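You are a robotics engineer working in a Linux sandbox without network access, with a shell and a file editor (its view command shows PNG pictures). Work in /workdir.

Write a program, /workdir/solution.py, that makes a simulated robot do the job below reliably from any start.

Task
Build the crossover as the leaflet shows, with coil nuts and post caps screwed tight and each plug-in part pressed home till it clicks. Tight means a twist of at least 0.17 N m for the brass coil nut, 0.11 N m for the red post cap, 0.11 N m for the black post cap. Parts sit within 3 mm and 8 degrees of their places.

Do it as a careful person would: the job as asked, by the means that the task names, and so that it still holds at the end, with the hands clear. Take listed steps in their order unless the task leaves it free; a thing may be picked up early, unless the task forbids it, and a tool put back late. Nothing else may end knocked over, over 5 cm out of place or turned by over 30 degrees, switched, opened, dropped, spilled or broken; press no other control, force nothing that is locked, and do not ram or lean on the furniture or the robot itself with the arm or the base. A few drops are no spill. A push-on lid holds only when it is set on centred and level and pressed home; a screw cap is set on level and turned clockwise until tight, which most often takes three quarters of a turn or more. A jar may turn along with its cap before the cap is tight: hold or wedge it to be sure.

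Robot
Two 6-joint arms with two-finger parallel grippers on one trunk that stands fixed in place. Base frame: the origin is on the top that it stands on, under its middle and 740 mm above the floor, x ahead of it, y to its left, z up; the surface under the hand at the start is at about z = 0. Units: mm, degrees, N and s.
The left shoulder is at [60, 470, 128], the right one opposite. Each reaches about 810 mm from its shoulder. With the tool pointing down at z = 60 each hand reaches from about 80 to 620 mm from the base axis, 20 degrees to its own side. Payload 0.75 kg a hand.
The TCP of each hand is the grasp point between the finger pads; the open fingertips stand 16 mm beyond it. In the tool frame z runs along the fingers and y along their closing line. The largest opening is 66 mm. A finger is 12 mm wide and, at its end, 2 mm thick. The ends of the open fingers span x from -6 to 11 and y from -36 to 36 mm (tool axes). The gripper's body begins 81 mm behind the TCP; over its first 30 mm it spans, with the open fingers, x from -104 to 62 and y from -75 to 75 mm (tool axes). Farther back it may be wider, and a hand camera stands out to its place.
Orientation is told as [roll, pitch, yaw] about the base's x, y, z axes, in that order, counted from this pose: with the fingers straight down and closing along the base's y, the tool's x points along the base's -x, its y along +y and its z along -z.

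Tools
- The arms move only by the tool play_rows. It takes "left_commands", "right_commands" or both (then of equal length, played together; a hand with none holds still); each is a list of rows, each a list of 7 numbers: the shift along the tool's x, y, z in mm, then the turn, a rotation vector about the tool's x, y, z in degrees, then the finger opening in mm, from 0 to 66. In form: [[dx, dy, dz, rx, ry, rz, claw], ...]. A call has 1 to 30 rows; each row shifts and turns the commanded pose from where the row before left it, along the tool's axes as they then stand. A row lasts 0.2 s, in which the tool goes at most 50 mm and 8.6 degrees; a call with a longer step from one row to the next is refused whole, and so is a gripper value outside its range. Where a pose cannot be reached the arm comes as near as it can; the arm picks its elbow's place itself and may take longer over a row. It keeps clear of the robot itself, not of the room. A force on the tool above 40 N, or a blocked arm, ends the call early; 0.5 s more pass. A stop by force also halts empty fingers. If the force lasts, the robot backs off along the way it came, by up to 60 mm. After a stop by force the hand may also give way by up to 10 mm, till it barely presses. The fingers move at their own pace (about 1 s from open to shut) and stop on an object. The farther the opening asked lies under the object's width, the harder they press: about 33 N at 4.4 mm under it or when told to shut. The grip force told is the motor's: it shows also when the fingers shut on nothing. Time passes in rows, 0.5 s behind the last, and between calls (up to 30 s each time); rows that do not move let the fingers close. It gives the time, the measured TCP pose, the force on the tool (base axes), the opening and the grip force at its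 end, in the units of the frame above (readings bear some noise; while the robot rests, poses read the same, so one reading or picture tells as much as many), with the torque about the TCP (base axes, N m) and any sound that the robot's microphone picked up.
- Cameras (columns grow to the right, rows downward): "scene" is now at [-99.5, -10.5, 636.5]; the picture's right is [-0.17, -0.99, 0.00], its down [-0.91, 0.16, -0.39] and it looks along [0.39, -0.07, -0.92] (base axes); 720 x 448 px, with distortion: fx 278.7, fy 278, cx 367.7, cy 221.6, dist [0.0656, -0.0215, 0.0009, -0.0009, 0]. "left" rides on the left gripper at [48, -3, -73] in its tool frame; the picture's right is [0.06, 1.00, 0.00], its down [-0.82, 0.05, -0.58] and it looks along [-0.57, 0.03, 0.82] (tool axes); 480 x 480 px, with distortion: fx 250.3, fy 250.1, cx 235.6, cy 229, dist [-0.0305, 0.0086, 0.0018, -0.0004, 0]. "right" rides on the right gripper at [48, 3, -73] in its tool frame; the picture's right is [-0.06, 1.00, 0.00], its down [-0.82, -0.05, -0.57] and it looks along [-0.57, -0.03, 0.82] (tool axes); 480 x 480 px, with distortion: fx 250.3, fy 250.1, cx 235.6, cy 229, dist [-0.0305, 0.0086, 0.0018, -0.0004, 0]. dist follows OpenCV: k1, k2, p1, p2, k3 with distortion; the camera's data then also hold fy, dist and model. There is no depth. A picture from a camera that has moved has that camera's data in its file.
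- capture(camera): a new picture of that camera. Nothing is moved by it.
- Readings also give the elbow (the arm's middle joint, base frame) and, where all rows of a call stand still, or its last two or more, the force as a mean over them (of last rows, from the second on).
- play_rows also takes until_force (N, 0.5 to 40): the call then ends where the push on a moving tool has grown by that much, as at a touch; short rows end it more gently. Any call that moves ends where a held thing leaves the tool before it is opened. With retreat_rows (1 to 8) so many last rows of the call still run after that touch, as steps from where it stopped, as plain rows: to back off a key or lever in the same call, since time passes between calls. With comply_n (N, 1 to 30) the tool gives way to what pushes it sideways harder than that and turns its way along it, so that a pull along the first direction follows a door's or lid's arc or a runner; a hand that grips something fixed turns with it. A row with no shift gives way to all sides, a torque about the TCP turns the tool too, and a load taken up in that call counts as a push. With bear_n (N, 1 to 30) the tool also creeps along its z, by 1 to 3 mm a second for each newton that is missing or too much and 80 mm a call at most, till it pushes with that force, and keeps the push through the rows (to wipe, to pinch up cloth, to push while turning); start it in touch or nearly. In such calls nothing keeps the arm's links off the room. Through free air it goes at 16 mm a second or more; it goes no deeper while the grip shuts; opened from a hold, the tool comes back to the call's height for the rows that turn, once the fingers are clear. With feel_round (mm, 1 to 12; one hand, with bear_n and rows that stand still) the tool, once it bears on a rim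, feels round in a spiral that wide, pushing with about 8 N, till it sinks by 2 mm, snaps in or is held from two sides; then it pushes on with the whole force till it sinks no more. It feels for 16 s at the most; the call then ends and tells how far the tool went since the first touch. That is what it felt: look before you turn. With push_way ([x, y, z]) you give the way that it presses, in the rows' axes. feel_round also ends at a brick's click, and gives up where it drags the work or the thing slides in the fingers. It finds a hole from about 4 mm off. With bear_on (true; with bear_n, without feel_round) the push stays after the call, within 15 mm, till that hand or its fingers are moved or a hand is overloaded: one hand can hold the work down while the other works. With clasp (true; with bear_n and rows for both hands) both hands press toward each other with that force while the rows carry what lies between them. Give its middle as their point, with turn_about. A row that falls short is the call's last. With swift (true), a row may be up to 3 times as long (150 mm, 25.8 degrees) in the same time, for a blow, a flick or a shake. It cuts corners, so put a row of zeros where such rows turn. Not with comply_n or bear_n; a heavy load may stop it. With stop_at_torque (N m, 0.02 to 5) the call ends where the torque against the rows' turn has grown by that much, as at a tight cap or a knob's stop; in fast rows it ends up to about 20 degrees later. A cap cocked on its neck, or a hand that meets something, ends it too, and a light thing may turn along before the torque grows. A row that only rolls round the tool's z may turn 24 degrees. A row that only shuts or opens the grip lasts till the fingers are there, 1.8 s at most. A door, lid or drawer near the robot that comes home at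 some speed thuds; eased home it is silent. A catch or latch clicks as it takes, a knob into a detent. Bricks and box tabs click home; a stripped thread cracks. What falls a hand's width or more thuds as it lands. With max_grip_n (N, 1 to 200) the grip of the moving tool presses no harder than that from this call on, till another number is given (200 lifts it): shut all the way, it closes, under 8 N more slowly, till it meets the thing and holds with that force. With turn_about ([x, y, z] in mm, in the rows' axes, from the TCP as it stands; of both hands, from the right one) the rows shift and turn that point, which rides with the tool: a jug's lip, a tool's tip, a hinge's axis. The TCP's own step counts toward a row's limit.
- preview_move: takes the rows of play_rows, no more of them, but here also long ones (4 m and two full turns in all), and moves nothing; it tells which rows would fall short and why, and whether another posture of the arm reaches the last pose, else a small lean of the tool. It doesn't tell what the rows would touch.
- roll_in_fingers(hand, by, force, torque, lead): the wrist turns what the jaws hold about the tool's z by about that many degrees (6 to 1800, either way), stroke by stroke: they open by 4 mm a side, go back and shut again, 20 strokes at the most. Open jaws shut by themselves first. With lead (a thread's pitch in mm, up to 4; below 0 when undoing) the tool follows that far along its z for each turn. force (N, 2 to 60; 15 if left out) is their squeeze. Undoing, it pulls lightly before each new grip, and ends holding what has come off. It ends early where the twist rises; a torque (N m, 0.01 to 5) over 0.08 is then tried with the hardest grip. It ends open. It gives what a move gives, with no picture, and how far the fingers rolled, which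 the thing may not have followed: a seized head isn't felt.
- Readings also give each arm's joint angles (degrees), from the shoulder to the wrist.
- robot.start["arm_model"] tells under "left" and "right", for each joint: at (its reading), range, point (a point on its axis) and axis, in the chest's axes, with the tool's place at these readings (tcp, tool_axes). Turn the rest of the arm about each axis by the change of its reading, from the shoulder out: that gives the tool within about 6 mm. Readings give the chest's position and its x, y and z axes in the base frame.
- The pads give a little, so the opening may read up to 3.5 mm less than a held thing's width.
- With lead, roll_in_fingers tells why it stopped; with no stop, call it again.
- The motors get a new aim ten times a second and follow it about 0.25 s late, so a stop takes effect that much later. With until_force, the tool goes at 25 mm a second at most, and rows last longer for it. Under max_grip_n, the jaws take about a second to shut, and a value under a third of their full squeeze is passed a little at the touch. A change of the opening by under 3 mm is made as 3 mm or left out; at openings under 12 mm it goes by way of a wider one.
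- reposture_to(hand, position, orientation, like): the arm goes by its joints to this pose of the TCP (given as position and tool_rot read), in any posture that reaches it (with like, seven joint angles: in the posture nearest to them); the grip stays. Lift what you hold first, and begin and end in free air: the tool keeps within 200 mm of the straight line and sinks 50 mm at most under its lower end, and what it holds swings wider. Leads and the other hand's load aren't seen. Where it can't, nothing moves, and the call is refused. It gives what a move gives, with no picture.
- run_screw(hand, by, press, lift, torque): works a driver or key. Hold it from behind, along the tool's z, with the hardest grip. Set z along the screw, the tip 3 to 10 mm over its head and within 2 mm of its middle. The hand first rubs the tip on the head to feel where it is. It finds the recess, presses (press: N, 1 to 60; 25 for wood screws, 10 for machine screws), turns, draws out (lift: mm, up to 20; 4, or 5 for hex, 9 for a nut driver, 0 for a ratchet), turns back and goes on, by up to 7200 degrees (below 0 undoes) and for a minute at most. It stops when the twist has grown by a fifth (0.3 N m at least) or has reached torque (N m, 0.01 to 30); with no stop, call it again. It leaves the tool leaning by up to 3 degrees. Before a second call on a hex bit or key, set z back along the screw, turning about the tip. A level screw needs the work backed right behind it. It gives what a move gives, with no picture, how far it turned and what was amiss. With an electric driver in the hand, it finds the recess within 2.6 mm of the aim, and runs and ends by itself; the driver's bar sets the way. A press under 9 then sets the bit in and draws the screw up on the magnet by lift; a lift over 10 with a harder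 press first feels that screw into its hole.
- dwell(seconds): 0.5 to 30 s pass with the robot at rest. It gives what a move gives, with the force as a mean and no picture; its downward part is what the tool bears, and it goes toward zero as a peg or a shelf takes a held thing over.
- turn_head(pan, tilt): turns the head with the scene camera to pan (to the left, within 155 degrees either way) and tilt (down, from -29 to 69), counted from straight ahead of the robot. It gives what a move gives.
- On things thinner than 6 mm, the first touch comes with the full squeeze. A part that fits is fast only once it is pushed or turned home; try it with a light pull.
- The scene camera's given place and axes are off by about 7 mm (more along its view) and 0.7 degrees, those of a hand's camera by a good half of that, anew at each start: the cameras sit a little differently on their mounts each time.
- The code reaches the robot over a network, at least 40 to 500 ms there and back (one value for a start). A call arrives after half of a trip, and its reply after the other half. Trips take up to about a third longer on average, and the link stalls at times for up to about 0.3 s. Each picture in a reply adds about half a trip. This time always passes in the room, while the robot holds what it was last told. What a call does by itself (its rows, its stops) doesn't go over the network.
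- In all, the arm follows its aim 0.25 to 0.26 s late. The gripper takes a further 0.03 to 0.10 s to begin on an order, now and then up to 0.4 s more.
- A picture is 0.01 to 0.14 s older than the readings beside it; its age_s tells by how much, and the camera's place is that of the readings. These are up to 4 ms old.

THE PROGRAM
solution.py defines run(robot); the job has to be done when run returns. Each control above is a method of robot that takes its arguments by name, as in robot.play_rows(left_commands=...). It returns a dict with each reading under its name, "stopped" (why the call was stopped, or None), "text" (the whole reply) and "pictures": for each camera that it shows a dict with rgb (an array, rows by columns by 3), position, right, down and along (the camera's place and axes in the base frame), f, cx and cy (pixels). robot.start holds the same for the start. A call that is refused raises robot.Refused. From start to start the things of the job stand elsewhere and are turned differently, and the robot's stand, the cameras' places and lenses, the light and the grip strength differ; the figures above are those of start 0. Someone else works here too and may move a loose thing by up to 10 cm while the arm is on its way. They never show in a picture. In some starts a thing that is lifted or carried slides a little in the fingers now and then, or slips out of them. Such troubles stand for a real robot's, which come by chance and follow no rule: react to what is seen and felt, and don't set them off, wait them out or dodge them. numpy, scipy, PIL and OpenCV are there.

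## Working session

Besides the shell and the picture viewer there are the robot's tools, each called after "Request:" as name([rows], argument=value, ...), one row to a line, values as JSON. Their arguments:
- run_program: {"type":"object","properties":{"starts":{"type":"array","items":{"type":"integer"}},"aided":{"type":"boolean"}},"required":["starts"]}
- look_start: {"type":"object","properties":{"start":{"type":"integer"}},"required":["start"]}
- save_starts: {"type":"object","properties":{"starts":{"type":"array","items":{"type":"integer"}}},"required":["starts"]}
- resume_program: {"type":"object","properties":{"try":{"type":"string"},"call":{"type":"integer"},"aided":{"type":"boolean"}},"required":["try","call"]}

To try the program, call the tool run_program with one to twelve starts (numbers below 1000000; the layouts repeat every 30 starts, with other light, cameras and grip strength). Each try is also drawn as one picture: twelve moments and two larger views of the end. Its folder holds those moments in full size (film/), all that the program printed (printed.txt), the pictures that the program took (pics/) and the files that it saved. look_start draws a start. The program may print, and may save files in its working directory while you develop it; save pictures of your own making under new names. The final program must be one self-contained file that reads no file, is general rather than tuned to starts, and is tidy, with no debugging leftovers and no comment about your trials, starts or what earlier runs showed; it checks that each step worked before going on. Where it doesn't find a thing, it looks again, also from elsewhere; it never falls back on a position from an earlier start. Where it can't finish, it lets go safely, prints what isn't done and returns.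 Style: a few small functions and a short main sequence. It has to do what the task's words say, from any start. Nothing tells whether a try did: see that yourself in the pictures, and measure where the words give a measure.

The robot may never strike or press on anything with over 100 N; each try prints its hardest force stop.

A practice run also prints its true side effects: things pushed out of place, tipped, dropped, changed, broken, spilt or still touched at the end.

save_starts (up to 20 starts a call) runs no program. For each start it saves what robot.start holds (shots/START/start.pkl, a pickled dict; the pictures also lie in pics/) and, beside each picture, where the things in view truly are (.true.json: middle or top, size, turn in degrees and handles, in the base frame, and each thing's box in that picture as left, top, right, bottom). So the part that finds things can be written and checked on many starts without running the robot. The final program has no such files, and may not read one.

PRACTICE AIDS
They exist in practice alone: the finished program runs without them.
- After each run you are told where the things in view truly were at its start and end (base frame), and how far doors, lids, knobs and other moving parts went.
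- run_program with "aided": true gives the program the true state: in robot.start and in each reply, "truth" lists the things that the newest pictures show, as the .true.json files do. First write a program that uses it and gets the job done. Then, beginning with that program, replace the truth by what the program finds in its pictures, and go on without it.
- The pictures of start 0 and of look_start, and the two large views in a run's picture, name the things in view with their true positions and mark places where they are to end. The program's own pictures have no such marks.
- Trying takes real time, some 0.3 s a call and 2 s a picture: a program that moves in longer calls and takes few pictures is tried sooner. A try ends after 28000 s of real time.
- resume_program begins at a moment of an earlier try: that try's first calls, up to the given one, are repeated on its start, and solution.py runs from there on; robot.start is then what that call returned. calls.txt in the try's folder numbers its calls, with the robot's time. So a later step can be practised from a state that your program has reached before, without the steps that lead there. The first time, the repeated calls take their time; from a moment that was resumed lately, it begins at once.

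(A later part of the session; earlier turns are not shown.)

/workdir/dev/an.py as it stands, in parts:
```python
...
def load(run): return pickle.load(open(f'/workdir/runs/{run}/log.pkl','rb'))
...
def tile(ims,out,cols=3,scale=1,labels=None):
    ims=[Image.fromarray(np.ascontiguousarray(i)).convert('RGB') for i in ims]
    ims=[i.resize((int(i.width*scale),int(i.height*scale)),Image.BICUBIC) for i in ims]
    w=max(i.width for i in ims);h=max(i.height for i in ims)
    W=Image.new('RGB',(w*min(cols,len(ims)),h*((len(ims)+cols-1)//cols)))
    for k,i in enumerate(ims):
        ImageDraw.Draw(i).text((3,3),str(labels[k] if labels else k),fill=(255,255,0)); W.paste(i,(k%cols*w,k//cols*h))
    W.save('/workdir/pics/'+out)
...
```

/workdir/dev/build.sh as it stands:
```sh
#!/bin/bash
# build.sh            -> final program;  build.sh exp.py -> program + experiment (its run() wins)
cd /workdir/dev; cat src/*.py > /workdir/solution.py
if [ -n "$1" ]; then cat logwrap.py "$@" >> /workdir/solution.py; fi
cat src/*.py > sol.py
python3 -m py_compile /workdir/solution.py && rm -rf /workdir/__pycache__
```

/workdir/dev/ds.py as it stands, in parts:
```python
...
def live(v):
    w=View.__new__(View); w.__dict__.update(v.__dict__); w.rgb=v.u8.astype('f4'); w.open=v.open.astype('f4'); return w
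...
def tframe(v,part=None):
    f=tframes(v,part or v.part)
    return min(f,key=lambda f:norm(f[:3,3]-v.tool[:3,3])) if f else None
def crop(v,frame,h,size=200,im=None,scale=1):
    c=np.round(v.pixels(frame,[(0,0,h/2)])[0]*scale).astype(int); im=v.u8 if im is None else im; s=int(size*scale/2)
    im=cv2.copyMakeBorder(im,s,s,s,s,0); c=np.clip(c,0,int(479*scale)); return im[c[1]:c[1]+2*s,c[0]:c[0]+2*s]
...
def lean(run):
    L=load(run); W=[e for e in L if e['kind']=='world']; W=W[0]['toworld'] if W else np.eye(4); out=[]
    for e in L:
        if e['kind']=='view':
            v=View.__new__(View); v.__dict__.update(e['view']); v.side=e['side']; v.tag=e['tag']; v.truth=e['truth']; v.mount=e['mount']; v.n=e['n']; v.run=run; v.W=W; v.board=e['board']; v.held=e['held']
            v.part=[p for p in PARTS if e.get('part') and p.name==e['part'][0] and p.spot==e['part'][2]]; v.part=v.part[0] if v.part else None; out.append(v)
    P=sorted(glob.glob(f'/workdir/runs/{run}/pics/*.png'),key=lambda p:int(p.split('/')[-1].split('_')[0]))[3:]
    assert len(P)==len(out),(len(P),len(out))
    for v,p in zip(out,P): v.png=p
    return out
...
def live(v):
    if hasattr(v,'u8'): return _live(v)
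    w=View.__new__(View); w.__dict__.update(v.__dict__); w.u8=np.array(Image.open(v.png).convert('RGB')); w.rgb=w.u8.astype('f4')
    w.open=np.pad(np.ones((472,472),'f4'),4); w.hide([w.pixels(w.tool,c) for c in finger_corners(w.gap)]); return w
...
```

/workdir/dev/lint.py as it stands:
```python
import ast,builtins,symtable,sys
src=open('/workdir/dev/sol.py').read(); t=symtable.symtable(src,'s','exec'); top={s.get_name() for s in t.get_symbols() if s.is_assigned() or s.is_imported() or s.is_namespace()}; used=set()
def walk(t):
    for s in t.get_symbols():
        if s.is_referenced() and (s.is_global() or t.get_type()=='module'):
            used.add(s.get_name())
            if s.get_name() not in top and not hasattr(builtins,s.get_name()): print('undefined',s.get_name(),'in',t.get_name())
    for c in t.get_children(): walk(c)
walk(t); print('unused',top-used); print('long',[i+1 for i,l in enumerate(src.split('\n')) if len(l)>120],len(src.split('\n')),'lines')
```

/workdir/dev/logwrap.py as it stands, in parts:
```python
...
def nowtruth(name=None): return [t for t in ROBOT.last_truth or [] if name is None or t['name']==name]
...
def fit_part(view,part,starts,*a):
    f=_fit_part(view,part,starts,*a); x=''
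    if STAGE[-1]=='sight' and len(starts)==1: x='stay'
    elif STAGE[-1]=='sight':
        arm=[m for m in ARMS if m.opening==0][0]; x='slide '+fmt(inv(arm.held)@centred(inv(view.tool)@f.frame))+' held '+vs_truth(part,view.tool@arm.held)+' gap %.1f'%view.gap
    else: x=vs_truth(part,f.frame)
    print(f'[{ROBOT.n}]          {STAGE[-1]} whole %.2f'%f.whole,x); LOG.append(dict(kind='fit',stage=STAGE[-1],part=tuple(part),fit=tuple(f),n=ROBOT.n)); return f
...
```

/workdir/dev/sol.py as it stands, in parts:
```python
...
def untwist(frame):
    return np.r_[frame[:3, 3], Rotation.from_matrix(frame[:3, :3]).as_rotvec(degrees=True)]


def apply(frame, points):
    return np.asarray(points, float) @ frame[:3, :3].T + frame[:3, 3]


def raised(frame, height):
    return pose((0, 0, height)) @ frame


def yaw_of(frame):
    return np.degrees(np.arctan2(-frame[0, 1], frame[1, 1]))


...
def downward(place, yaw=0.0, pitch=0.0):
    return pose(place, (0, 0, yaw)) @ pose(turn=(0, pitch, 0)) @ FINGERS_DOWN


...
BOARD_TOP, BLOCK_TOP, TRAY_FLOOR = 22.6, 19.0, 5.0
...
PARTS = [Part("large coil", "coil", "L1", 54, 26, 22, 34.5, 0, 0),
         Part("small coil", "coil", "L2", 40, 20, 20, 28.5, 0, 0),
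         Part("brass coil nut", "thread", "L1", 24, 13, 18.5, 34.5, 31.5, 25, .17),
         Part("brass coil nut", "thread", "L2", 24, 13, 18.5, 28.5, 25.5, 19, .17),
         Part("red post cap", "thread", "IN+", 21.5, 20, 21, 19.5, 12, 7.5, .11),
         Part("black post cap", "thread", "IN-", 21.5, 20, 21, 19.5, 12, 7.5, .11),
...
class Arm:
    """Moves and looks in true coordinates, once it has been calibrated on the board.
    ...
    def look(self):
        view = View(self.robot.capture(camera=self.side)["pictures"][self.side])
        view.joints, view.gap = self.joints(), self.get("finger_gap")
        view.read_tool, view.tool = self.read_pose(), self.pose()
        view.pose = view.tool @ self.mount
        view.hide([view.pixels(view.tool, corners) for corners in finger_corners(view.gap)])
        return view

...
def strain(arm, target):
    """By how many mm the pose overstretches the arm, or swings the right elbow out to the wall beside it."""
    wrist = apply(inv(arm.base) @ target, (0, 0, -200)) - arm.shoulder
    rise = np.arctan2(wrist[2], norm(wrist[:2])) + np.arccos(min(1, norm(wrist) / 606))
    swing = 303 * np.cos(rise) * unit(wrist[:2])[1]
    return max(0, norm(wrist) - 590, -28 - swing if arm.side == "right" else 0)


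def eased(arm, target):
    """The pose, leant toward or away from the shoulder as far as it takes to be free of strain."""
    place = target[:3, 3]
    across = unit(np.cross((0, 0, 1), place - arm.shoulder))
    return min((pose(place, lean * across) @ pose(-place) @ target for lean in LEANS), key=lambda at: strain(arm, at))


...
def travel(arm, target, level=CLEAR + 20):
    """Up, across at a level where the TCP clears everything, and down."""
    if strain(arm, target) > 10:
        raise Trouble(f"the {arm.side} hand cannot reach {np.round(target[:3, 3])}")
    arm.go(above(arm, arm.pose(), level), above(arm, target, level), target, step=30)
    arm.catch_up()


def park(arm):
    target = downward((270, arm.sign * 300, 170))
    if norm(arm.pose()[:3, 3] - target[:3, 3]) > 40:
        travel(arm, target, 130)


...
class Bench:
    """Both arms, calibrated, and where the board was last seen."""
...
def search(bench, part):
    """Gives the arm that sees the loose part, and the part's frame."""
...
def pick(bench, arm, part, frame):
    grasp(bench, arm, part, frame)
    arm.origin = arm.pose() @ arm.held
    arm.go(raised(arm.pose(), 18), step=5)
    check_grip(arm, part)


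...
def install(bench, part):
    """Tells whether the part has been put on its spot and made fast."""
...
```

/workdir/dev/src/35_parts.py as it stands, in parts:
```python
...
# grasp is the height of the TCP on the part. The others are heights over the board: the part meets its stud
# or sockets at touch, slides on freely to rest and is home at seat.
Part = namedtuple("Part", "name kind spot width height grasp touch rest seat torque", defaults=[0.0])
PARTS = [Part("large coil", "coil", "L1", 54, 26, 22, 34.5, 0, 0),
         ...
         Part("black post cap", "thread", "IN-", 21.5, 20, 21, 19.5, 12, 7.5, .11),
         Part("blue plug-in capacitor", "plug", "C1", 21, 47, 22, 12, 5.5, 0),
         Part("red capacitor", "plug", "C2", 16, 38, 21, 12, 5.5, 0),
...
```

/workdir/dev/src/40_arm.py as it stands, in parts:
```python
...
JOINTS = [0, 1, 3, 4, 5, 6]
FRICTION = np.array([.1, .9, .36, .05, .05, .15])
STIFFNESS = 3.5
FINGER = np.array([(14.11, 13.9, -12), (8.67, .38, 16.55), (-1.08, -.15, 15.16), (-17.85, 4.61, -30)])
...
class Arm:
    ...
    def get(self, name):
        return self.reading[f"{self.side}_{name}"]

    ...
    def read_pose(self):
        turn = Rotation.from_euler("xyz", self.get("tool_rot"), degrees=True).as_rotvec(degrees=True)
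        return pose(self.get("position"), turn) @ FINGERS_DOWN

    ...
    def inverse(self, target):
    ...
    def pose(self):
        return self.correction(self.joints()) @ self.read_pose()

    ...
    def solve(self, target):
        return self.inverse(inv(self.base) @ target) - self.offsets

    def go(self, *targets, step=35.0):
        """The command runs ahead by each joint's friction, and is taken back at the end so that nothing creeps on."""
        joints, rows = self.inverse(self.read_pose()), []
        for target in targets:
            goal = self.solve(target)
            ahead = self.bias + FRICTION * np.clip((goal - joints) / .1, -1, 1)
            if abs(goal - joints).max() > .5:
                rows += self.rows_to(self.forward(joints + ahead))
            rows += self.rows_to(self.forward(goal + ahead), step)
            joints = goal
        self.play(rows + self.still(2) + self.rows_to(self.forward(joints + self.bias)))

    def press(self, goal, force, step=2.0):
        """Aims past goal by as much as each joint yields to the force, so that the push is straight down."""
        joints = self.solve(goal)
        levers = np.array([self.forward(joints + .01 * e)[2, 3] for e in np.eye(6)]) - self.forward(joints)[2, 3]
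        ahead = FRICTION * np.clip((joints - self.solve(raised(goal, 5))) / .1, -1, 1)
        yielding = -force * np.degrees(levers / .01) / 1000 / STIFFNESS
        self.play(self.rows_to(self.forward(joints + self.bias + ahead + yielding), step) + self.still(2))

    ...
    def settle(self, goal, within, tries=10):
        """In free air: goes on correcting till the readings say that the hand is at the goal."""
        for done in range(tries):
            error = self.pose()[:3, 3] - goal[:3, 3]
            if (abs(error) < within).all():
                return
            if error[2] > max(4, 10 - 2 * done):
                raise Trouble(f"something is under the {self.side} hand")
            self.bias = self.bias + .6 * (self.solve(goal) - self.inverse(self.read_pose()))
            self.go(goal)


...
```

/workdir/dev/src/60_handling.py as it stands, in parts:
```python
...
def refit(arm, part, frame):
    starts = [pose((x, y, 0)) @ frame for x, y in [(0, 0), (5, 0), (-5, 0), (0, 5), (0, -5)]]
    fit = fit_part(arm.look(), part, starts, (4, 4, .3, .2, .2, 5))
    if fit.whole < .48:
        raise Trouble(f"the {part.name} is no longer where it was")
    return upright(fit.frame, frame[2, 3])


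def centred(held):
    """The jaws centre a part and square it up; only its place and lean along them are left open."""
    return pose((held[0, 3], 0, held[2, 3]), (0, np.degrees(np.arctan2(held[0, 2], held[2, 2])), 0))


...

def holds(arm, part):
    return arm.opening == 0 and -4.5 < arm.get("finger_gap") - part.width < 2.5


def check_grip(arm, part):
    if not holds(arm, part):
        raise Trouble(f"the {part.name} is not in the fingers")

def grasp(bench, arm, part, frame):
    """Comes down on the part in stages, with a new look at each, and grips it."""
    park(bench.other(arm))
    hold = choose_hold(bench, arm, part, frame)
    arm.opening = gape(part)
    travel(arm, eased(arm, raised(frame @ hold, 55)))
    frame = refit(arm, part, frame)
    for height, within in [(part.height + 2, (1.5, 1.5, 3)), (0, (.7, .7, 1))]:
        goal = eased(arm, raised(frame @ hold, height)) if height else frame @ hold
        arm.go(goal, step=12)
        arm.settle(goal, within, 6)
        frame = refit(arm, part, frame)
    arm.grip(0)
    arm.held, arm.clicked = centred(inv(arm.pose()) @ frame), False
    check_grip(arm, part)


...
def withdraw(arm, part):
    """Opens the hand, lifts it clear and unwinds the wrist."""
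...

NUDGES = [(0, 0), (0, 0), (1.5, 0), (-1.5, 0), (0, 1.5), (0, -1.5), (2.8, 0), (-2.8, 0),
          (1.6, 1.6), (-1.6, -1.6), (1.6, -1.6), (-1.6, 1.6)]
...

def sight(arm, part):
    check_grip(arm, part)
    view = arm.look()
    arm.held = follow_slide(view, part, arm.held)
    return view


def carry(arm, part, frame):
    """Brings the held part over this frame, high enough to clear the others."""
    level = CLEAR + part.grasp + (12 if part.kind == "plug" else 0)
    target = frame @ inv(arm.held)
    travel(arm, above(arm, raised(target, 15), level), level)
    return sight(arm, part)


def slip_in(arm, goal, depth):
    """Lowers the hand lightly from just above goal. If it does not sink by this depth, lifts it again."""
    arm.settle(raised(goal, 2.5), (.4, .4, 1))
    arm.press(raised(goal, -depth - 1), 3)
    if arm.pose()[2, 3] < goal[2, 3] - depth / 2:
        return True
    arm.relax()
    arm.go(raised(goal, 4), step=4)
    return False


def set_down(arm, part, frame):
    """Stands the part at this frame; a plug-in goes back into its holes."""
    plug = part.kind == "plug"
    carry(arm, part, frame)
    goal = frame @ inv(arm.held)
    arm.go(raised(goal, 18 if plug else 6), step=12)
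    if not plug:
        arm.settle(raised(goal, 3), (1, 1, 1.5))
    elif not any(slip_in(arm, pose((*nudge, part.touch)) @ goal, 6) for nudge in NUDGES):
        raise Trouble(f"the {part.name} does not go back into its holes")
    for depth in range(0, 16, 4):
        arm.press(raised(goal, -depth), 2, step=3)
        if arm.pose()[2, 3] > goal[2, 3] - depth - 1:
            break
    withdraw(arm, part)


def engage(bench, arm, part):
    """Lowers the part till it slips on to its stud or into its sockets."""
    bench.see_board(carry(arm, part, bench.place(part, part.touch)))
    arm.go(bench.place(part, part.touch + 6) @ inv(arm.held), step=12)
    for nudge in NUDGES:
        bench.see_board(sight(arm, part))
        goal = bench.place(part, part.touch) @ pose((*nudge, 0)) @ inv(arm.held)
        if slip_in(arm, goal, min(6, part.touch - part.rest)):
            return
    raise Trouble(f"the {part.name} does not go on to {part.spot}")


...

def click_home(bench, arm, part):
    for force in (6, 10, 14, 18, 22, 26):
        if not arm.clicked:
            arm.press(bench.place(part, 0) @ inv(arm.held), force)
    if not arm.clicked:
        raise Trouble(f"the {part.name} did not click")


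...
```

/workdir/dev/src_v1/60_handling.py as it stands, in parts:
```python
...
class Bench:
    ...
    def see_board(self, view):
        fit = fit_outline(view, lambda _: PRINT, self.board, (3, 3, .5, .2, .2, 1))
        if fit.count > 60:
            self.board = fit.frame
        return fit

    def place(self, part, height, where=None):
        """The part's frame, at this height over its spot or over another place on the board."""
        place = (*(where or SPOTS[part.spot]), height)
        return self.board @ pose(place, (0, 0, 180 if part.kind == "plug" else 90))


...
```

View /workdir/pics/t1.png

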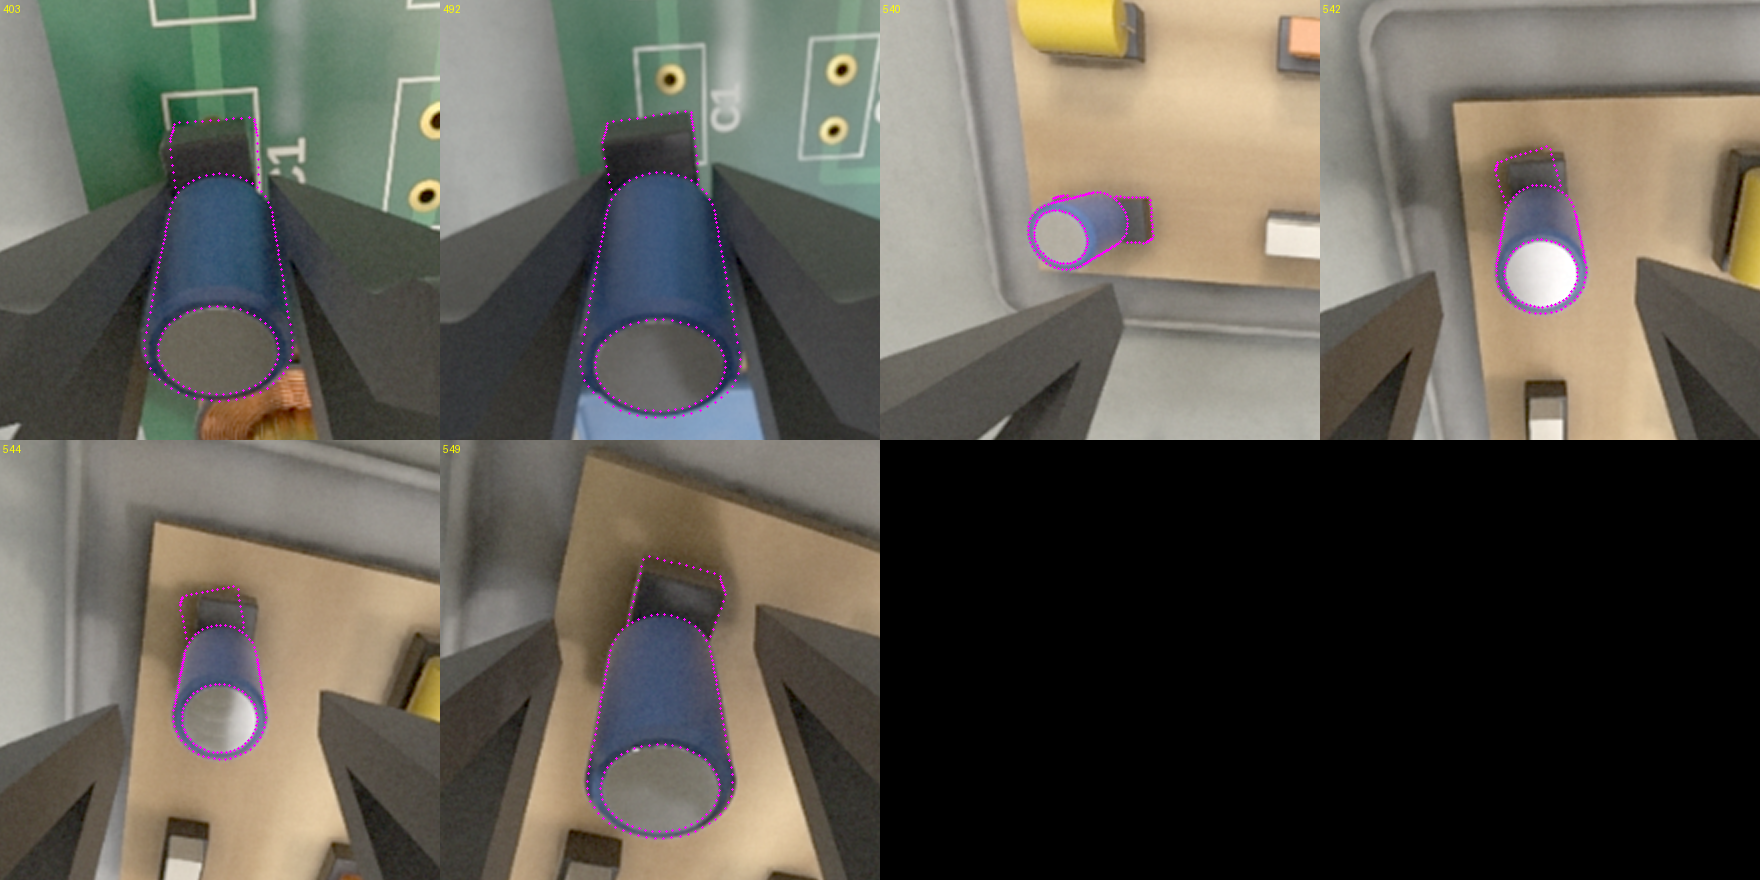

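```bash
cd /workdir/dev; cp -r src src_v2; python3 - <<'E'
import re
def sub(f,a,b):
    s=open('src/'+f).read(); assert s.count(a)==1,(f,a,s.count(a)); open('src/'+f,'w').write(s.replace(a,b))
sub('35_parts.py','''# or sockets at touch, slides on freely to rest and is home at seat.
Part = namedtuple("Part", "name kind spot width height grasp touch rest seat torque", defaults=[0.0])''',
'''# or sockets at touch, slides on freely to rest and is home at seat. A part that rolls is not squared by the jaws.
Part = namedtuple("Part", "name kind spot width height grasp touch rest seat torque rolls", defaults=[0.0, False])''')
sub('35_parts.py','21, 47, 22, 12, 5.5, 0)','21, 47, 22, 12, 5.5, 0, rolls=True)')
sub('40_arm.py','FRICTION = np.array([.1, .9, .36, .05, .05, .15])\n','')
sub('40_arm.py','''    def go(self, *targets, step=35.0):
        """The command runs ahead by each joint's friction, and is taken back at the end so that nothing creeps on."""
        joints, rows = self.inverse(self.read_pose()), []
        for target in targets:
            goal = self.solve(target)
            ahead = self.bias + FRICTION * np.clip((goal - joints) / .1, -1, 1)
''','''    def friction(self, target):
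        """By how many degrees each joint trails its command there."""
        return np.array([.09, .5 + norm((target[:3, 3] - self.shoulder)[:2]) / 900, .36, .03, .03, .08])

    def go(self, *targets, step=35.0):
        """The command runs ahead by each joint's friction, and is taken back at the end so that nothing creeps on."""
        joints, way, rows = self.inverse(self.read_pose()), np.zeros(6), []
        for target in targets:
            goal = self.solve(target)
            way = np.clip(way + (goal - joints) / .1, -1, 1)
            ahead = self.bias + way * self.friction(target)
''')
sub('40_arm.py','ahead = FRICTION * np.clip((joints - self.solve','ahead = self.friction(goal) * np.clip((joints - self.solve')
sub('40_arm.py','''        for done in range(tries):
            error = self.pose()[:3, 3] - goal[:3, 3]
            if (abs(error) < within).all():
                return
            if error[2] > max(4, 10 - 2 * done):
                raise''','''        too_high, bias = 0, self.bias
        for _ in range(tries):
            error = self.pose()[:3, 3] - goal[:3, 3]
            if (abs(error) < within).all():
                return
            too_high += error[2]
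            if too_high > 25:
                self.bias = bias
                raise''')
sub('60_handling.py','starts, (4, 4, .3, .2, .2, 5))','starts, (4, 4, .3, .2, .2, 1.5))')
sub('60_handling.py','''def centred(held):
    """The jaws centre a part and square it up; only its place and lean along them are left open."""
    return pose((held[0, 3], 0, held[2, 3]), (0, np.degrees(np.arctan2(held[0, 2], held[2, 2])), 0))
''','''def centred(part, held):
    """The jaws centre a part and square it up; only its place and lean along them are left open."""
    square = pose((held[0, 3], 0, held[2, 3]), (0, np.degrees(np.arctan2(held[0, 2], held[2, 2])), 0))
    return square @ pose(turn=(0, 0, yaw_of(inv(square) @ held))) if part.rolls else square
''')
sub('60_handling.py','''def holds(arm, part):
    return arm.opening == 0 and -4.5 < arm.get("finger_gap") - part.width < 2.5


def check_grip(arm, part):
    if not holds(arm, part):
''','''def holds(arm):
    return arm.opening == 0 and arm.get("finger_gap") > 4


def check_grip(arm, part):
    if not holds(arm) or arm.get("finger_gap") > part.width + 2.5:
''')
sub('60_handling.py','centred(inv(arm.pose()) @ frame), False','centred(part, inv(arm.pose()) @ frame), False')
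s=open('src/60_handling.py').read()
a=s.index('NUDGES = '); b=s.index('def sight(')
s=s[:a]+'''NUDGES = [(0, 0, 0), (0, 0, 0), (1.5, 0, 2), (-1.5, 0, -2), (0, 0, 0), (0, 1.5, 2), (0, -1.5, -2), (2.8, 0, 0),
          (0, 0, 0), (-2.8, 0, 0), (1.6, 1.6, 4), (-1.6, -1.6, -4), (0, 0, 0), (1.6, -1.6, -4), (-1.6, 1.6, 4)]


def nudged(frame, nudge):
    return frame @ pose((*nudge[:2], 0), (0, 0, nudge[2]))


def follow_slide(view, part, held):
    """The part's pose in the hand: as before, unless it is clearly seen to have slid.

    A roll is only read high up, away from the shadow and the print that would pass for the edges of the part's base."""
    frame = view.tool @ held
    yaws, roll = ((-10, 0, 10), 6) if part.rolls and frame[2, 3] > BOARD_TOP + 35 else ([0], .1)
    starts = [nudged(raised(frame, -drop), (0, 0, yaw)) for drop in (0, 4, 8, 12) for yaw in yaws]
    stayed = fit_part(view, part, [frame], (.4, .4, .2, .1, .2, .1), (1.5, 1, .8))
    slid = fit_part(view, part, starts, (.8, .3, 3, .2, 3, roll), (3, 2, 1.5, 1, .8))
    seen = centred(part, inv(view.tool) @ slid.frame)
    change = untwist(inv(held) @ seen)
    clearly = slid.whole > 1.2 * stayed.whole and (norm(change[:3]) > 3.5 or abs(change[4]) > 10)
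    return seen if slid.whole > .4 and (clearly or part.rolls) else held


'''+s[b:]
open('src/60_handling.py','w').write(s)
sub('60_handling.py','arm.settle(raised(goal, 2.5), (.4, .4, 1))','arm.settle(raised(goal, 3), (.4, .4, 1.5))')
sub('60_handling.py','slip_in(arm, pose((*nudge, part.touch)) @ goal, 6) for nudge in NUDGES):','slip_in(arm, nudged(raised(frame, part.touch), nudge) @ inv(arm.held), 6) for nudge in NUDGES):')
sub('60_handling.py','''    bench.see_board(carry(arm, part, bench.place(part, part.touch)))
    arm.go(bench.place(part, part.touch + 6) @ inv(arm.held), step=12)
    for nudge in NUDGES:
        bench.see_board(sight(arm, part))
        goal = bench.place(part, part.touch) @ pose((*nudge, 0)) @ inv(arm.held)
''','''    for tries, nudge in enumerate(NUDGES):
        if tries % 4 == 0:
            bench.see_board(carry(arm, part, bench.place(part, part.touch)))
            arm.go(bench.place(part, part.touch + 6) @ inv(arm.held), step=12)
        bench.see_board(sight(arm, part))
        goal = nudged(bench.place(part, part.touch), nudge) @ inv(arm.held)
''')
sub('60_handling.py','''def click_home(bench, arm, part):
''','''def click_home(bench, arm, part):
    if norm(arm.held[:3, 3]) > part.grasp + 4.5:
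        withdraw(arm, part)
        grasp(bench, arm, part, bench.place(part, part.rest))
''')
sub('70_main.py','holds(arm, part)','holds(arm)')
s=open('logwrap.py').read().replace('centred(inv(view.tool)@f.frame)','centred(part,inv(view.tool)@f.frame)').replace("STAGE[-1]=='sight' and len(starts)==1: x='stay'","STAGE[-1]=='sight' and len(starts)==1: return f"); open('logwrap.py','w').write(s)
E
./build.sh xnone.py; python3 lint.py; cat > m8.py <<'E'
from ds import *
# false adoptions of the new follow_slide on old views
bad=0;n=0
for run in ['028_start45','028_start4','028_start38','028_start33','028_start35','028_start52']:
    for v in lean(run):
        if 'sight' not in v.tag or (v.part.rolls and n%3): n+=v.part.rolls if v.part else 0; continue
        w=live(v); h=follow_slide(w,w.part,w.held); t=tframe(w); n+=1
        if h is not w.held:
            e0,e1=(w.tool@w.held)[:3,3]-t[:3,3],(w.tool@h)[:3,3]-t[:3,3]
            if not w.part.rolls or abs(e1[2])>2: print(run,v.n,w.part.name,e0,e1)
print(n)
E
time python3 m8.py
```

```text
unused {'run'}
long [987] 988 lines
299
real	0m10.581s
user	0m10.521s
sys	0m0.092s
```

```bash
cd /workdir/dev; cat > xdrop.py <<'E'
import random
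DROP=[None]
_play=Arm.play
def play_drop(self,rows,**o):
    if DROP[0] is not None and self.opening==0:
        k=int(DROP[0]*max(1,len(rows)-3)); rows=[r[:6]+[40.0] if i>=k else r for i,r in enumerate(rows)]; self.opening=40.0; DROP[0]=None; self.origin=None
        print('   dropping at row',k,'of',len(rows))
    return _play(self,rows,**o)
Arm.play=play_drop
def _run(robot):
    left,right=Arm(robot,'left'),Arm(robot,'right'); bench=Bench(left,right); random.seed(int(abs(left.get('position')[0]*10)))
    for part in PARTS[:2]: install(bench,part)
    for part in PARTS[2:]:
        try:
            arm,frame=search(bench,part)
            if part.kind!='plug': frame=pose(frame[:3,3])
            pick(bench,arm,part,frame)
            goal=bench.place(part,0,(-25,-18)) if part.spot=='L2' else bench.place(part,part.touch)
            if random.random()<.75: DROP[0]=random.random()
            try: carry(arm,part,goal)
            except Trouble: pass
            if arm.opening==0:
                DROP[0]=random.random(); arm.go(raised(goal,6)@inv(arm.held),step=12)
            arm.opening=66; arm.go(eased(arm,raised(arm.pose(),60)))
            park(arm); ROBOT.capture(camera='scene')
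            T=[t for t in nowtruth(part.name)]
            print('LANDED',part.name,[(t['centre'],t['yaw'],t.get('tilt'),t['foot_top_z']) for t in T])
            for t in T[:2]:
                if norm(np.subtract(t['centre'][:2],frame[:2,3]))<400:
                    c=apply(TOWORLD,t['centre'])
                    for d,yaw,z in [((-15+random.uniform(-50,50),arm.sign*random.uniform(0,90)),0,140),((0,0),random.choice([0,-45,-90])*arm.sign,c[2]+70)]:
                        target=eased(arm,downward((c[0]+d[0],c[1]+d[1],z),yaw,10 if z==140 else 0))
                        if strain(arm,target)==0: travel(arm,target,120); STAGE.append('landed'); arm.look(); STAGE.pop()
        except Trouble as t: print('TROUBLE',t)
E
./build.sh xnone.py xdrop.py; tail -5 xnone.py; python3 - <<'E'
import pickle
L=pickle.load(open('/workdir/runs/028_start38/log.pkl','rb'))
print([e for e in L if e['kind']=='view'][-1]['truth'][:3])
E
```

```text
[{'name': 'large coil', 'centre': [376.0, 64.0, 35.0], 'size': [54.0, 54.0, 26.0], 'yaw': -83.0, 'tilt': 0, 'foot_top_z': [22.0, 48.0]}, {'name': 'small coil', 'centre': [375.0, -115.0, 32.0], 'size': [40.0, 40.0, 20.0], 'yaw': -82.0, 'tilt': 0, 'foot_top_z': [22.0, 42.0]}, {'name': 'brass coil nut', 'centre': [375.0, 64.0, 54.0], 'size': [25.0, 24.0, 13.0], 'yaw': -96.0, 'tilt': 0, 'foot_top_z': [48.0, 61.0]}]
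```

Request:
run_program(starts=[60,64,65,68], aided=true)

```text
start 60: the program ran to its end; ended at 606 s after 304 calls; force stops 0; side effects: none; picture: runs/030_start60/film.png
truly, at the start (base frame, mm): large coil middle [359.0, 322.0, 18.0], turned -93.0 degrees; small coil middle [355.0, 234.0, 15.0], turned -93.0 degrees; brass coil nut middle [287.0, 323.0, 12.0], turned -93.0 degrees; brass coil nut middle [283.0, 243.0, 12.0], turned -93.0 degrees; blue plug-in capacitor middle [338.0, -288.0, 37.0], turned -86.0 degrees; red capacitor middle [215.0, -296.0, 32.0], turned -86.0 degrees; yellow capacitor middle [276.0, -292.0, 27.0], turned -86.0 degrees; white resistor middle [333.0, -208.0, 25.0], turned -86.0 degrees; green resistor middle [209.0, -216.0, 24.0], turned -86.0 degrees; orange fuse middle [271.0, -212.0, 27.0], turned -86.0 degrees; red post cap middle [223.0, 246.0, 15.0], turned -93.0 degrees; black post cap middle [227.0, 326.0, 15.0], turned -93.0 degrees; crossover board middle [290.0, 25.0, 29.0], turned -90.0 degrees; crossover leaflet middle [554.0, 11.0, 133.0], turned -89.0 degrees; grey parts tray middle [274.0, -252.0, 10.0], turned -86.0 degrees; blue parts tray middle [297.0, 283.0, 7.0], turned -93.0 degrees
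truly, at the end (base frame, mm): large coil middle [326.0, 114.0, 35.0], turned -93.0 degrees; small coil middle [326.0, -66.0, 32.0], turned -93.0 degrees; brass coil nut middle [317.0, 171.0, 7.0], turned -98.0 degrees; brass coil nut middle [271.0, 52.0, 29.0], turned -96.0 degrees; blue plug-in capacitor middle [341.0, 57.0, 38.0], turned 122.0 degrees; red capacitor middle [176.0, -302.0, 21.0], turned -90.0 degrees; yellow capacitor middle [305.0, -174.0, 24.0], turned -63.0 degrees; white resistor middle [323.0, -126.0, 8.0], turned -147.0 degrees; green resistor middle [261.0, -85.0, 30.0], turned -87.0 degrees; orange fuse middle [271.0, -212.0, 27.0], turned -85.0 degrees; red post cap middle [238.0, 130.0, 43.0], turned -93.0 degrees; black post cap middle [219.0, 253.0, 15.0], turned -110.0 degrees; grey parts tray middle [274.0, -252.0, 10.0], turned -86.0 degrees; blue parts tray middle [297.0, 283.0, 7.0], turned -93.0 degrees; crossover board middle [290.0, 25.0, 29.0], turned -90.0 degrees; red grille cloth middle [386.0, 507.0, 21.0], its own corners [[403.0, 596.0, 1.0], [467.0, 500.0, 1.0], [287.0, 453.0, 1.0], [317.0, 501.0, 37.0]], 23% lying open

start 64: the program ran to its end; ended at 677 s after 319 calls; force stops 0; side effects: none; picture: runs/030_start64/film.png
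truly, at the start (base frame, mm): large coil middle [300.0, 327.0, 18.0], turned -90.0 degrees; small coil middle [300.0, 239.0, 15.0], turned -90.0 degrees; brass coil nut middle [228.0, 325.0, 12.0], turned -90.0 degrees; brass coil nut middle [228.0, 245.0, 12.0], turned -90.0 degrees; blue plug-in capacitor middle [299.0, -284.0, 37.0], turned -83.0 degrees; red capacitor middle [176.0, -300.0, 32.0], turned -83.0 degrees; yellow capacitor middle [237.0, -292.0, 27.0], turned -83.0 degrees; white resistor middle [289.0, -205.0, 25.0], turned -83.0 degrees; green resistor middle [166.0, -220.0, 24.0], turned -83.0 degrees; orange fuse middle [227.0, -213.0, 27.0], turned -83.0 degrees; red post cap middle [168.0, 245.0, 15.0], turned -90.0 degrees; black post cap middle [168.0, 325.0, 15.0], turned -90.0 degrees; crossover board middle [240.0, 25.0, 29.0], turned -90.0 degrees; crossover leaflet middle [501.0, 2.0, 133.0], turned -91.0 degrees; grey parts tray middle [232.0, -252.0, 10.0], turned -83.0 degrees; blue parts tray middle [240.0, 285.0, 7.0], turned -90.0 degrees
truly, at the end (base frame, mm): large coil middle [275.0, 113.0, 35.0], turned -90.0 degrees; small coil middle [276.0, -66.0, 32.0], turned -90.0 degrees; brass coil nut middle [216.0, 267.0, 17.0], turned -144.0 degrees; brass coil nut middle [228.0, 244.0, 12.0], turned -88.0 degrees; blue plug-in capacitor middle [406.0, -241.0, 10.0], turned -42.0 degrees; red capacitor middle [349.0, -3.0, 25.0], turned -100.0 degrees; yellow capacitor middle [209.0, -75.0, 30.0], turned 18.0 degrees; white resistor middle [250.0, -155.0, 21.0], turned -30.0 degrees; green resistor middle [187.0, -8.0, 39.0], turned -90.0 degrees; orange fuse middle [252.0, -204.0, 28.0], turned -77.0 degrees; red post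 cap middle [188.0, 130.0, 43.0], turned -92.0 degrees; black post cap middle [168.0, 325.0, 15.0], turned -90.0 degrees; grey parts tray middle [233.0, -252.0, 10.0], turned -83.0 degrees; blue parts tray middle [240.0, 285.0, 7.0], turned -90.0 degrees; crossover board middle [240.0, 25.0, 29.0], turned -90.0 degrees; red grille cloth middle [336.0, 507.0, 21.0], its own corners [[353.0, 596.0, 1.0], [417.0, 499.0, 1.0], [237.0, 453.0, 1.0], [268.0, 501.0, 37.0]], 23% lying open

start 65: the program ran to its end; ended at 581 s after 315 calls; force stops 0; side effects: none; picture: runs/030_start65/film.png
truly, at the start (base frame, mm): large coil middle [409.0, 330.0, 18.0], turned -92.0 degrees; small coil middle [406.0, 242.0, 15.0], turned -92.0 degrees; brass coil nut middle [337.0, 331.0, 12.0], turned -92.0 degrees; brass coil nut middle [334.0, 251.0, 12.0], turned -92.0 degrees; blue plug-in capacitor middle [396.0, -282.0, 37.0], turned -85.0 degrees; red capacitor middle [272.0, -292.0, 32.0], turned -85.0 degrees; yellow capacitor middle [334.0, -287.0, 27.0], turned -85.0 degrees; white resistor middle [390.0, -202.0, 25.0], turned -85.0 degrees; green resistor middle [266.0, -212.0, 24.0], turned -85.0 degrees; orange fuse middle [328.0, -207.0, 27.0], turned -85.0 degrees; red post cap middle [274.0, 253.0, 15.0], turned -92.0 degrees; black post cap middle [278.0, 333.0, 15.0], turned -92.0 degrees; crossover board middle [340.0, 25.0, 29.0], turned -90.0 degrees; blue parts tray middle [348.0, 290.0, 7.0], turned -92.0 degrees; grey parts tray middle [331.0, -247.0, 10.0], turned -85.0 degrees; crossover leaflet middle [595.0, 43.0, 133.0], turned -94.0 degrees
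truly, at the end (base frame, mm): large coil middle [375.0, 114.0, 35.0], turned -92.0 degrees; small coil middle [376.0, -65.0, 32.0], turned -92.0 degrees; brass coil nut middle [330.0, 172.0, 12.0], turned 86.0 degrees; brass coil nut middle [333.0, 254.0, 12.0], turned -95.0 degrees; blue plug-in capacitor middle [397.0, -282.0, 37.0], turned -85.0 degrees; red capacitor middle [273.0, -292.0, 32.0], turned -85.0 degrees; yellow capacitor middle [342.0, 81.0, 39.0], turned 87.0 degrees; white resistor middle [315.0, -5.0, 30.0], turned -90.0 degrees; green resistor middle [332.0, -60.0, 31.0], turned -125.0 degrees; orange fuse middle [283.0, -131.0, 8.0], turned -25.0 degrees; red post cap middle [253.0, 216.0, 15.0], turned 172.0 degrees; black post cap middle [288.0, 73.0, 43.0], turned -92.0 degrees; grey parts tray middle [332.0, -247.0, 10.0], turned -85.0 degrees; crossover board middle [340.0, 25.0, 29.0], turned -90.0 degrees; blue parts tray middle [348.0, 290.0, 7.0], turned -92.0 degrees; red grille cloth middle [436.0, 507.0, 21.0], its own corners [[453.0, 596.0, 1.0], [517.0, 499.0, 1.0], [337.0, 453.0, 1.0], [368.0, 501.0, 37.0]], 23% lying open

start 68: the program ran to its end; ended at 668 s after 325 calls; force stops 0; side effects: none; picture: runs/030_start68/film.png
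truly, at the start (base frame, mm): large coil middle [396.0, 289.0, 18.0], turned -83.0 degrees; small coil middle [407.0, 201.0, 15.0], turned -83.0 degrees; brass coil nut middle [325.0, 278.0, 12.0], turned -83.0 degrees; brass coil nut middle [335.0, 199.0, 12.0], turned -83.0 degrees; blue plug-in capacitor middle [398.0, -324.0, 37.0], turned -84.0 degrees; red capacitor middle [275.0, -337.0, 32.0], turned -84.0 degrees; yellow capacitor middle [336.0, -330.0, 27.0], turned -84.0 degrees; white resistor middle [389.0, -244.0, 25.0], turned -84.0 degrees; green resistor middle [266.0, -258.0, 24.0], turned -84.0 degrees; orange fuse middle [327.0, -251.0, 27.0], turned -84.0 degrees; red post cap middle [275.0, 192.0, 15.0], turned -83.0 degrees; black post cap middle [265.0, 271.0, 15.0], turned -83.0 degrees; grey parts tray middle [332.0, -291.0, 10.0], turned -84.0 degrees; crossover board middle [340.0, -25.0, 29.0], turned -90.0 degrees; blue parts tray middle [342.0, 240.0, 7.0], turned -83.0 degrees; crossover leaflet middle [604.0, -35.0, 133.0], turned -87.0 degrees
truly, at the end (base frame, mm): large coil middle [375.0, 63.0, 35.0], turned -83.0 degrees; small coil middle [376.0, -116.0, 32.0], turned -82.0 degrees; brass coil nut middle [331.0, 247.0, 12.0], turned -56.0 degrees; brass coil nut middle [323.0, 20.0, 29.0], turned -68.0 degrees; blue plug-in capacitor middle [367.0, 7.0, 32.0], turned -135.0 degrees; red capacitor middle [274.0, -338.0, 32.0], turned -86.0 degrees; yellow capacitor middle [361.0, -268.0, 36.0], turned -85.0 degrees; white resistor middle [389.0, -245.0, 25.0], turned -84.0 degrees; green resistor middle [266.0, -258.0, 24.0], turned -83.0 degrees; orange fuse middle [336.0, -250.0, 32.0], turned -84.0 degrees; red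 post cap middle [293.0, 121.0, 10.0], turned -2.0 degrees; black post cap middle [264.0, 272.0, 15.0], turned -80.0 degrees; grey parts tray middle [332.0, -291.0, 10.0], turned -84.0 degrees; blue parts tray middle [342.0, 240.0, 7.0], turned -83.0 degrees; crossover board middle [340.0, -25.0, 29.0], turned -90.0 degrees; red grille cloth middle [436.0, 457.0, 21.0], its own corners [[453.0, 546.0, 1.0], [517.0, 449.0, 1.0], [337.0, 403.0, 1.0], [368.0, 451.0, 37.0]], 23% lying open
```

```bash
cd /workdir; for s in 60 64 65 68; do echo == $s; grep -E "LANDED|TROUBLE|dropping|went wrong|Traceback" runs/030_start$s/printed.txt | cut -c1-220; done; cd dev; cat > m9.py <<'E'
from ds import *
ims=[];lab=[]
for s in (60,64,65,68):
    for v in lean(f'030_start{s}'):
        if 'landed' not in v.tag: continue
        T=[t for t in v.truth if t['name']==v.part.name]
        if not T: continue
        t=min(T,key=lambda t:norm(apply(v.W,t['centre'])-v.tool[:3,3]))
        if t['tilt']<5 or v.tool[2,3]>135: continue
        w=live(v); ims.append(crop(w,pose(apply(v.W,t['centre'])),0,200)); lab.append(f"{s}/{v.n} t{t['tilt']}")
tile(ims,'t1.png',7,1.25,lab)
E
python3 m9.py
```

```text
== 60
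   dropping at row 10 of 16
LANDED brass coil nut [([317.0, 171.0, 7.0], -98.0, 0, [0.0, 13.0]), ([283.0, 243.0, 12.0], -93.0, 0, [5.0, 18.0])]
   dropping at row 3 of 8
LANDED brass coil nut [([317.0, 171.0, 7.0], -98.0, 0, [0.0, 13.0]), ([271.0, 52.0, 29.0], -96.0, 0, [22.0, 35.0])]
   dropping at row 2 of 7
LANDED red post cap [([238.0, 130.0, 43.0], -93.0, 0, [33.0, 53.0])]
   dropping at row 9 of 17
LANDED black post cap [([219.0, 253.0, 15.0], -110.0, 90, [5.0, 26.0])]
   dropping at row 15 of 19
LANDED blue plug-in capacitor [([341.0, 57.0, 38.0], 122.0, 100, [16.0, 60.0])]
   dropping at row 1 of 19
LANDED red capacitor [([176.0, -302.0, 21.0], -90.0, 91, [12.0, 29.0])]
   dropping at row 8 of 20
LANDED yellow capacitor [([302.0, -174.0, 24.0], -103.0, 81, [4.0, 44.0])]
   dropping at row 7 of 15
LANDED white resistor [([323.0, -126.0, 8.0], -147.0, 90, [0.0, 16.0])]
   dropping at row 9 of 16
LANDED green resistor [([261.0, -85.0, 30.0], -87.0, 90, [22.0, 38.0])]
   dropping at row 1 of 13
LANDED orange fuse [([271.0, -212.0, 27.0], -85.0, 0, [7.0, 46.0])]
== 64
   dropping at row 1 of 16
LANDED brass coil nut [([227.0, 324.0, 12.0], -90.0, 0, [5.0, 18.0]), ([228.0, 245.0, 12.0], -90.0, 0, [5.0, 18.0])]
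   dropping at row 0 of 18
LANDED brass coil nut [([227.0, 321.0, 12.0], -90.0, 0, [5.0, 18.0]), ([228.0, 245.0, 12.0], -90.0, 0, [5.0, 18.0])]
   dropping at row 1 of 7
LANDED red post cap [([188.0, 130.0, 43.0], -92.0, 0, [33.0, 53.0])]
   dropping at row 7 of 17
LANDED black post cap [([168.0, 325.0, 15.0], -90.0, 0, [5.0, 25.0])]
   dropping at row 5 of 20
LANDED blue plug-in capacitor [([406.0, -241.0, 10.0], -42.0, 90, [-2.0, 23.0])]
   dropping at row 15 of 19
LANDED red capacitor [([349.0, -3.0, 25.0], -100.0, 150, [0.0, 51.0])]
   dropping at row 8 of 20
LANDED yellow capacitor [([209.0, -75.0, 30.0], 18.0, 89, [21.0, 39.0])]
   dropping at row 7 of 15
LANDED white resistor [([250.0, -155.0, 21.0], -31.0, 94, [11.0, 31.0])]
   dropping at row 5 of 9
LANDED green resistor [([187.0, -8.0, 39.0], -90.0, 0, [22.0, 57.0])]
   dropping at row 2 of 14
LANDED orange fuse [([252.0, -204.0, 28.0], -77.0, 102, [16.0, 40.0])]
== 65
   dropping at row 0 of 5
LANDED brass coil nut [([330.0, 172.0, 12.0], 86.0, 90, [-5.0, 29.0]), ([334.0, 251.0, 12.0], -92.0, 0, [5.0, 18.0])]
   dropping at row 3 of 15
LANDED brass coil nut [([330.0, 172.0, 12.0], 86.0, 90, [-5.0, 29.0]), ([333.0, 254.0, 12.0], -95.0, 0, [5.0, 18.0])]
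   dropping at row 6 of 13
LANDED red post cap [([253.0, 216.0, 15.0], 172.0, 90, [1.0, 30.0])]
   dropping at row 1 of 7
LANDED black post cap [([288.0, 73.0, 43.0], -92.0, 0, [33.0, 53.0])]
   dropping at row 0 of 19
LANDED blue plug-in capacitor [([397.0, -282.0, 37.0], -85.0, 0, [7.0, 66.0])]
   dropping at row 1 of 19
LANDED red capacitor [([273.0, -292.0, 32.0], -85.0, 0, [7.0, 57.0])]
   dropping at row 3 of 8
LANDED yellow capacitor [([342.0, 81.0, 39.0], 87.0, 100, [19.0, 60.0])]
   dropping at row 1 of 8
LANDED white resistor [([315.0, -5.0, 30.0], -90.0, 90, [22.0, 38.0])]
   dropping at row 9 of 15
LANDED green resistor [([332.0, -60.0, 31.0], -125.0, 109, [18.0, 45.0])]
   dropping at row 8 of 13
LANDED orange fuse [([283.0, -131.0, 8.0], -25.0, 90, [0.0, 16.0])]
== 68
   dropping at row 6 of 16
LANDED brass coil nut [([335.0, 231.0, 12.0], -76.0, 0, [5.0, 18.0]), ([335.0, 199.0, 12.0], -83.0, 0, [5.0, 18.0])]
   dropping at row 10 of 16
LANDED brass coil nut [([331.0, 247.0, 12.0], -56.0, 0, [5.0, 18.0]), ([323.0, 20.0, 29.0], -68.0, 0, [22.0, 35.0])]
   dropping at row 4 of 12
LANDED red post cap [([293.0, 121.0, 10.0], -2.0, 90, [-3.0, 24.0])]
   dropping at row 1 of 17
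LANDED black post cap [([264.0, 272.0, 15.0], -80.0, 0, [5.0, 25.0])]
   dropping at row 0 of 8
LANDED blue plug-in capacitor [([367.0, 7.0, 32.0], -135.0, 90, [20.0, 45.0])]
   dropping at row 0 of 19
LANDED red capacitor [([275.0, -337.0, 32.0], -85.0, 0, [7.0, 57.0])]
   dropping at row 7 of 19
LANDED yellow capacitor [([364.0, -260.0, 36.0], -92.0, 100, [16.0, 57.0])]
   dropping at row 1 of 15
LANDED white resistor [([389.0, -245.0, 25.0], -84.0, 0, [7.0, 42.0])]
   dropping at row 0 of 15
LANDED green resistor [([266.0, -258.0, 24.0], -83.0, 0, [7.0, 42.0])]
   dropping at row 2 of 13
LANDED orange fuse [([336.0, -250.0, 32.0], -84.0, 32, [12.0, 53.0])]Traceback (most recent call last):
  File "/workdir/dev/m9.py", line 4, in <module>
    for v in lean(f'030_start{s}'):
             ~~~~^^^^^^^^^^^^^^^^^
  File "/workdir/dev/ds.py", line 45, in lean
    assert len(P)==len(out),(len(P),len(out))
           ^^^^^^^^^^^^^^^^
AssertionError: (104, 94)
```

View /workdir/pics/t1.png

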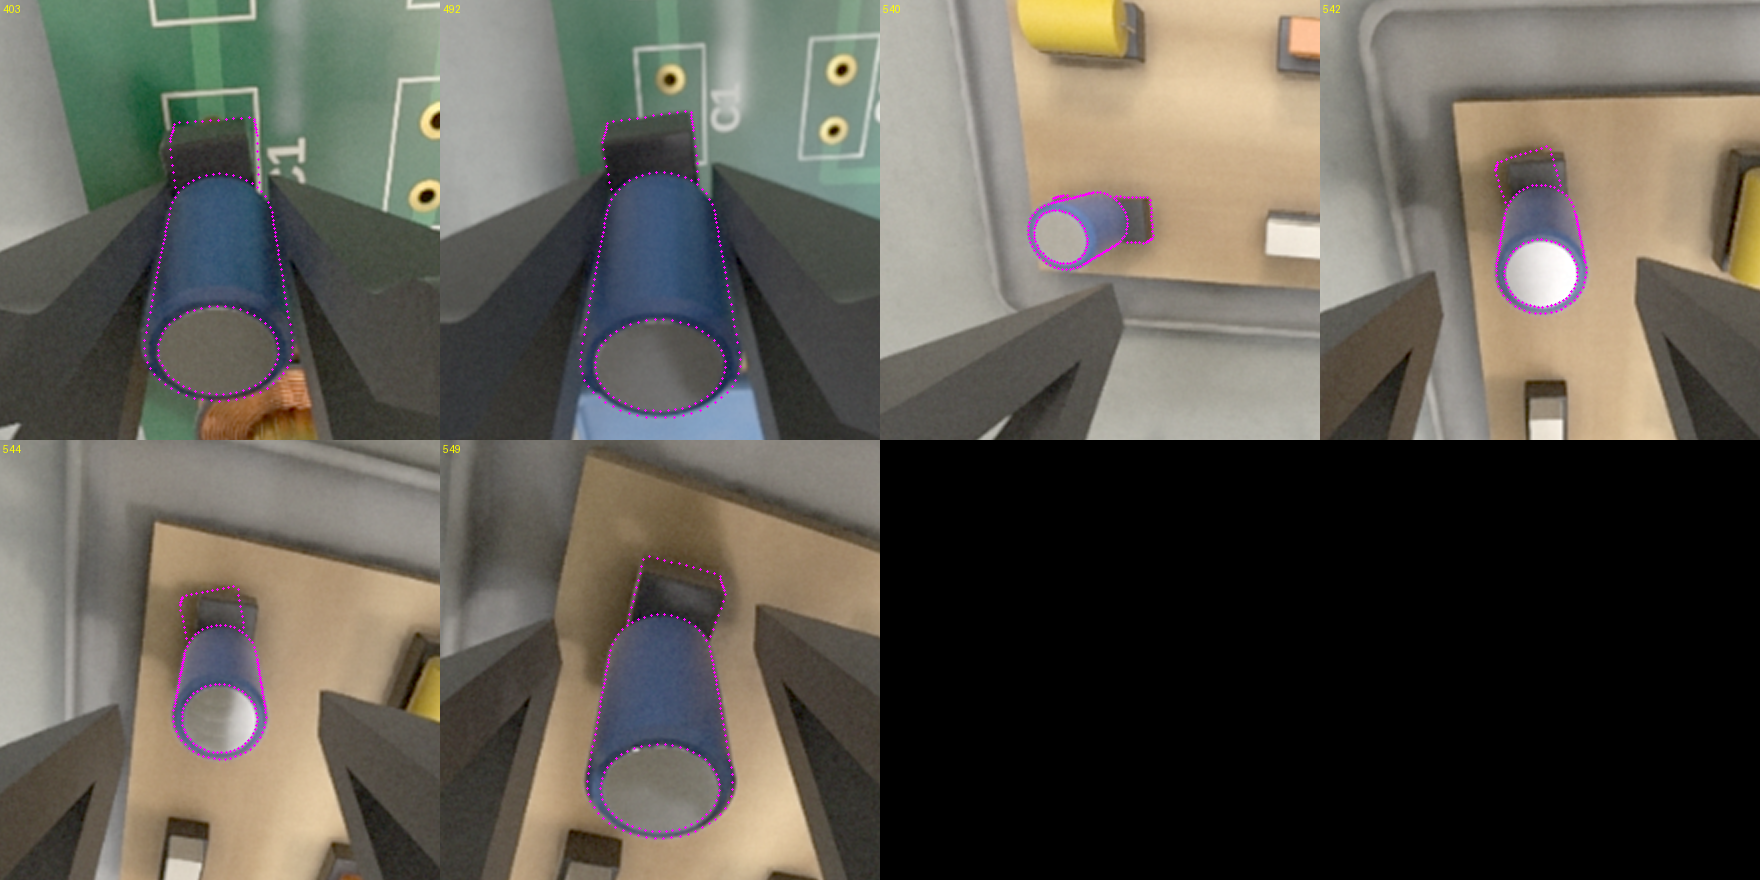

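```bash
cd /workdir/dev; sed -i "s|key=lambda p:int(p.split('/')\[-1\].split('_')\[0\]))\[3:\]|key=lambda p:int(p.split('/')[-1].split('_')[0]))[3:]; P=[p for p in P if 'scene' not in p]|" ds.py; python3 m9.py
```

```text
Traceback (most recent call last):
  File "/workdir/dev/m9.py", line 11, in <module>
    tile(ims,'t1.png',7,1.25,lab)
    ~~~~^^^^^^^^^^^^^^^^^^^^^^^^^
  File "/workdir/dev/an.py", line 21, in tile
    w=max(i.width for i in ims);h=max(i.height for i in ims)
ValueError: max() iterable argument is empty
```

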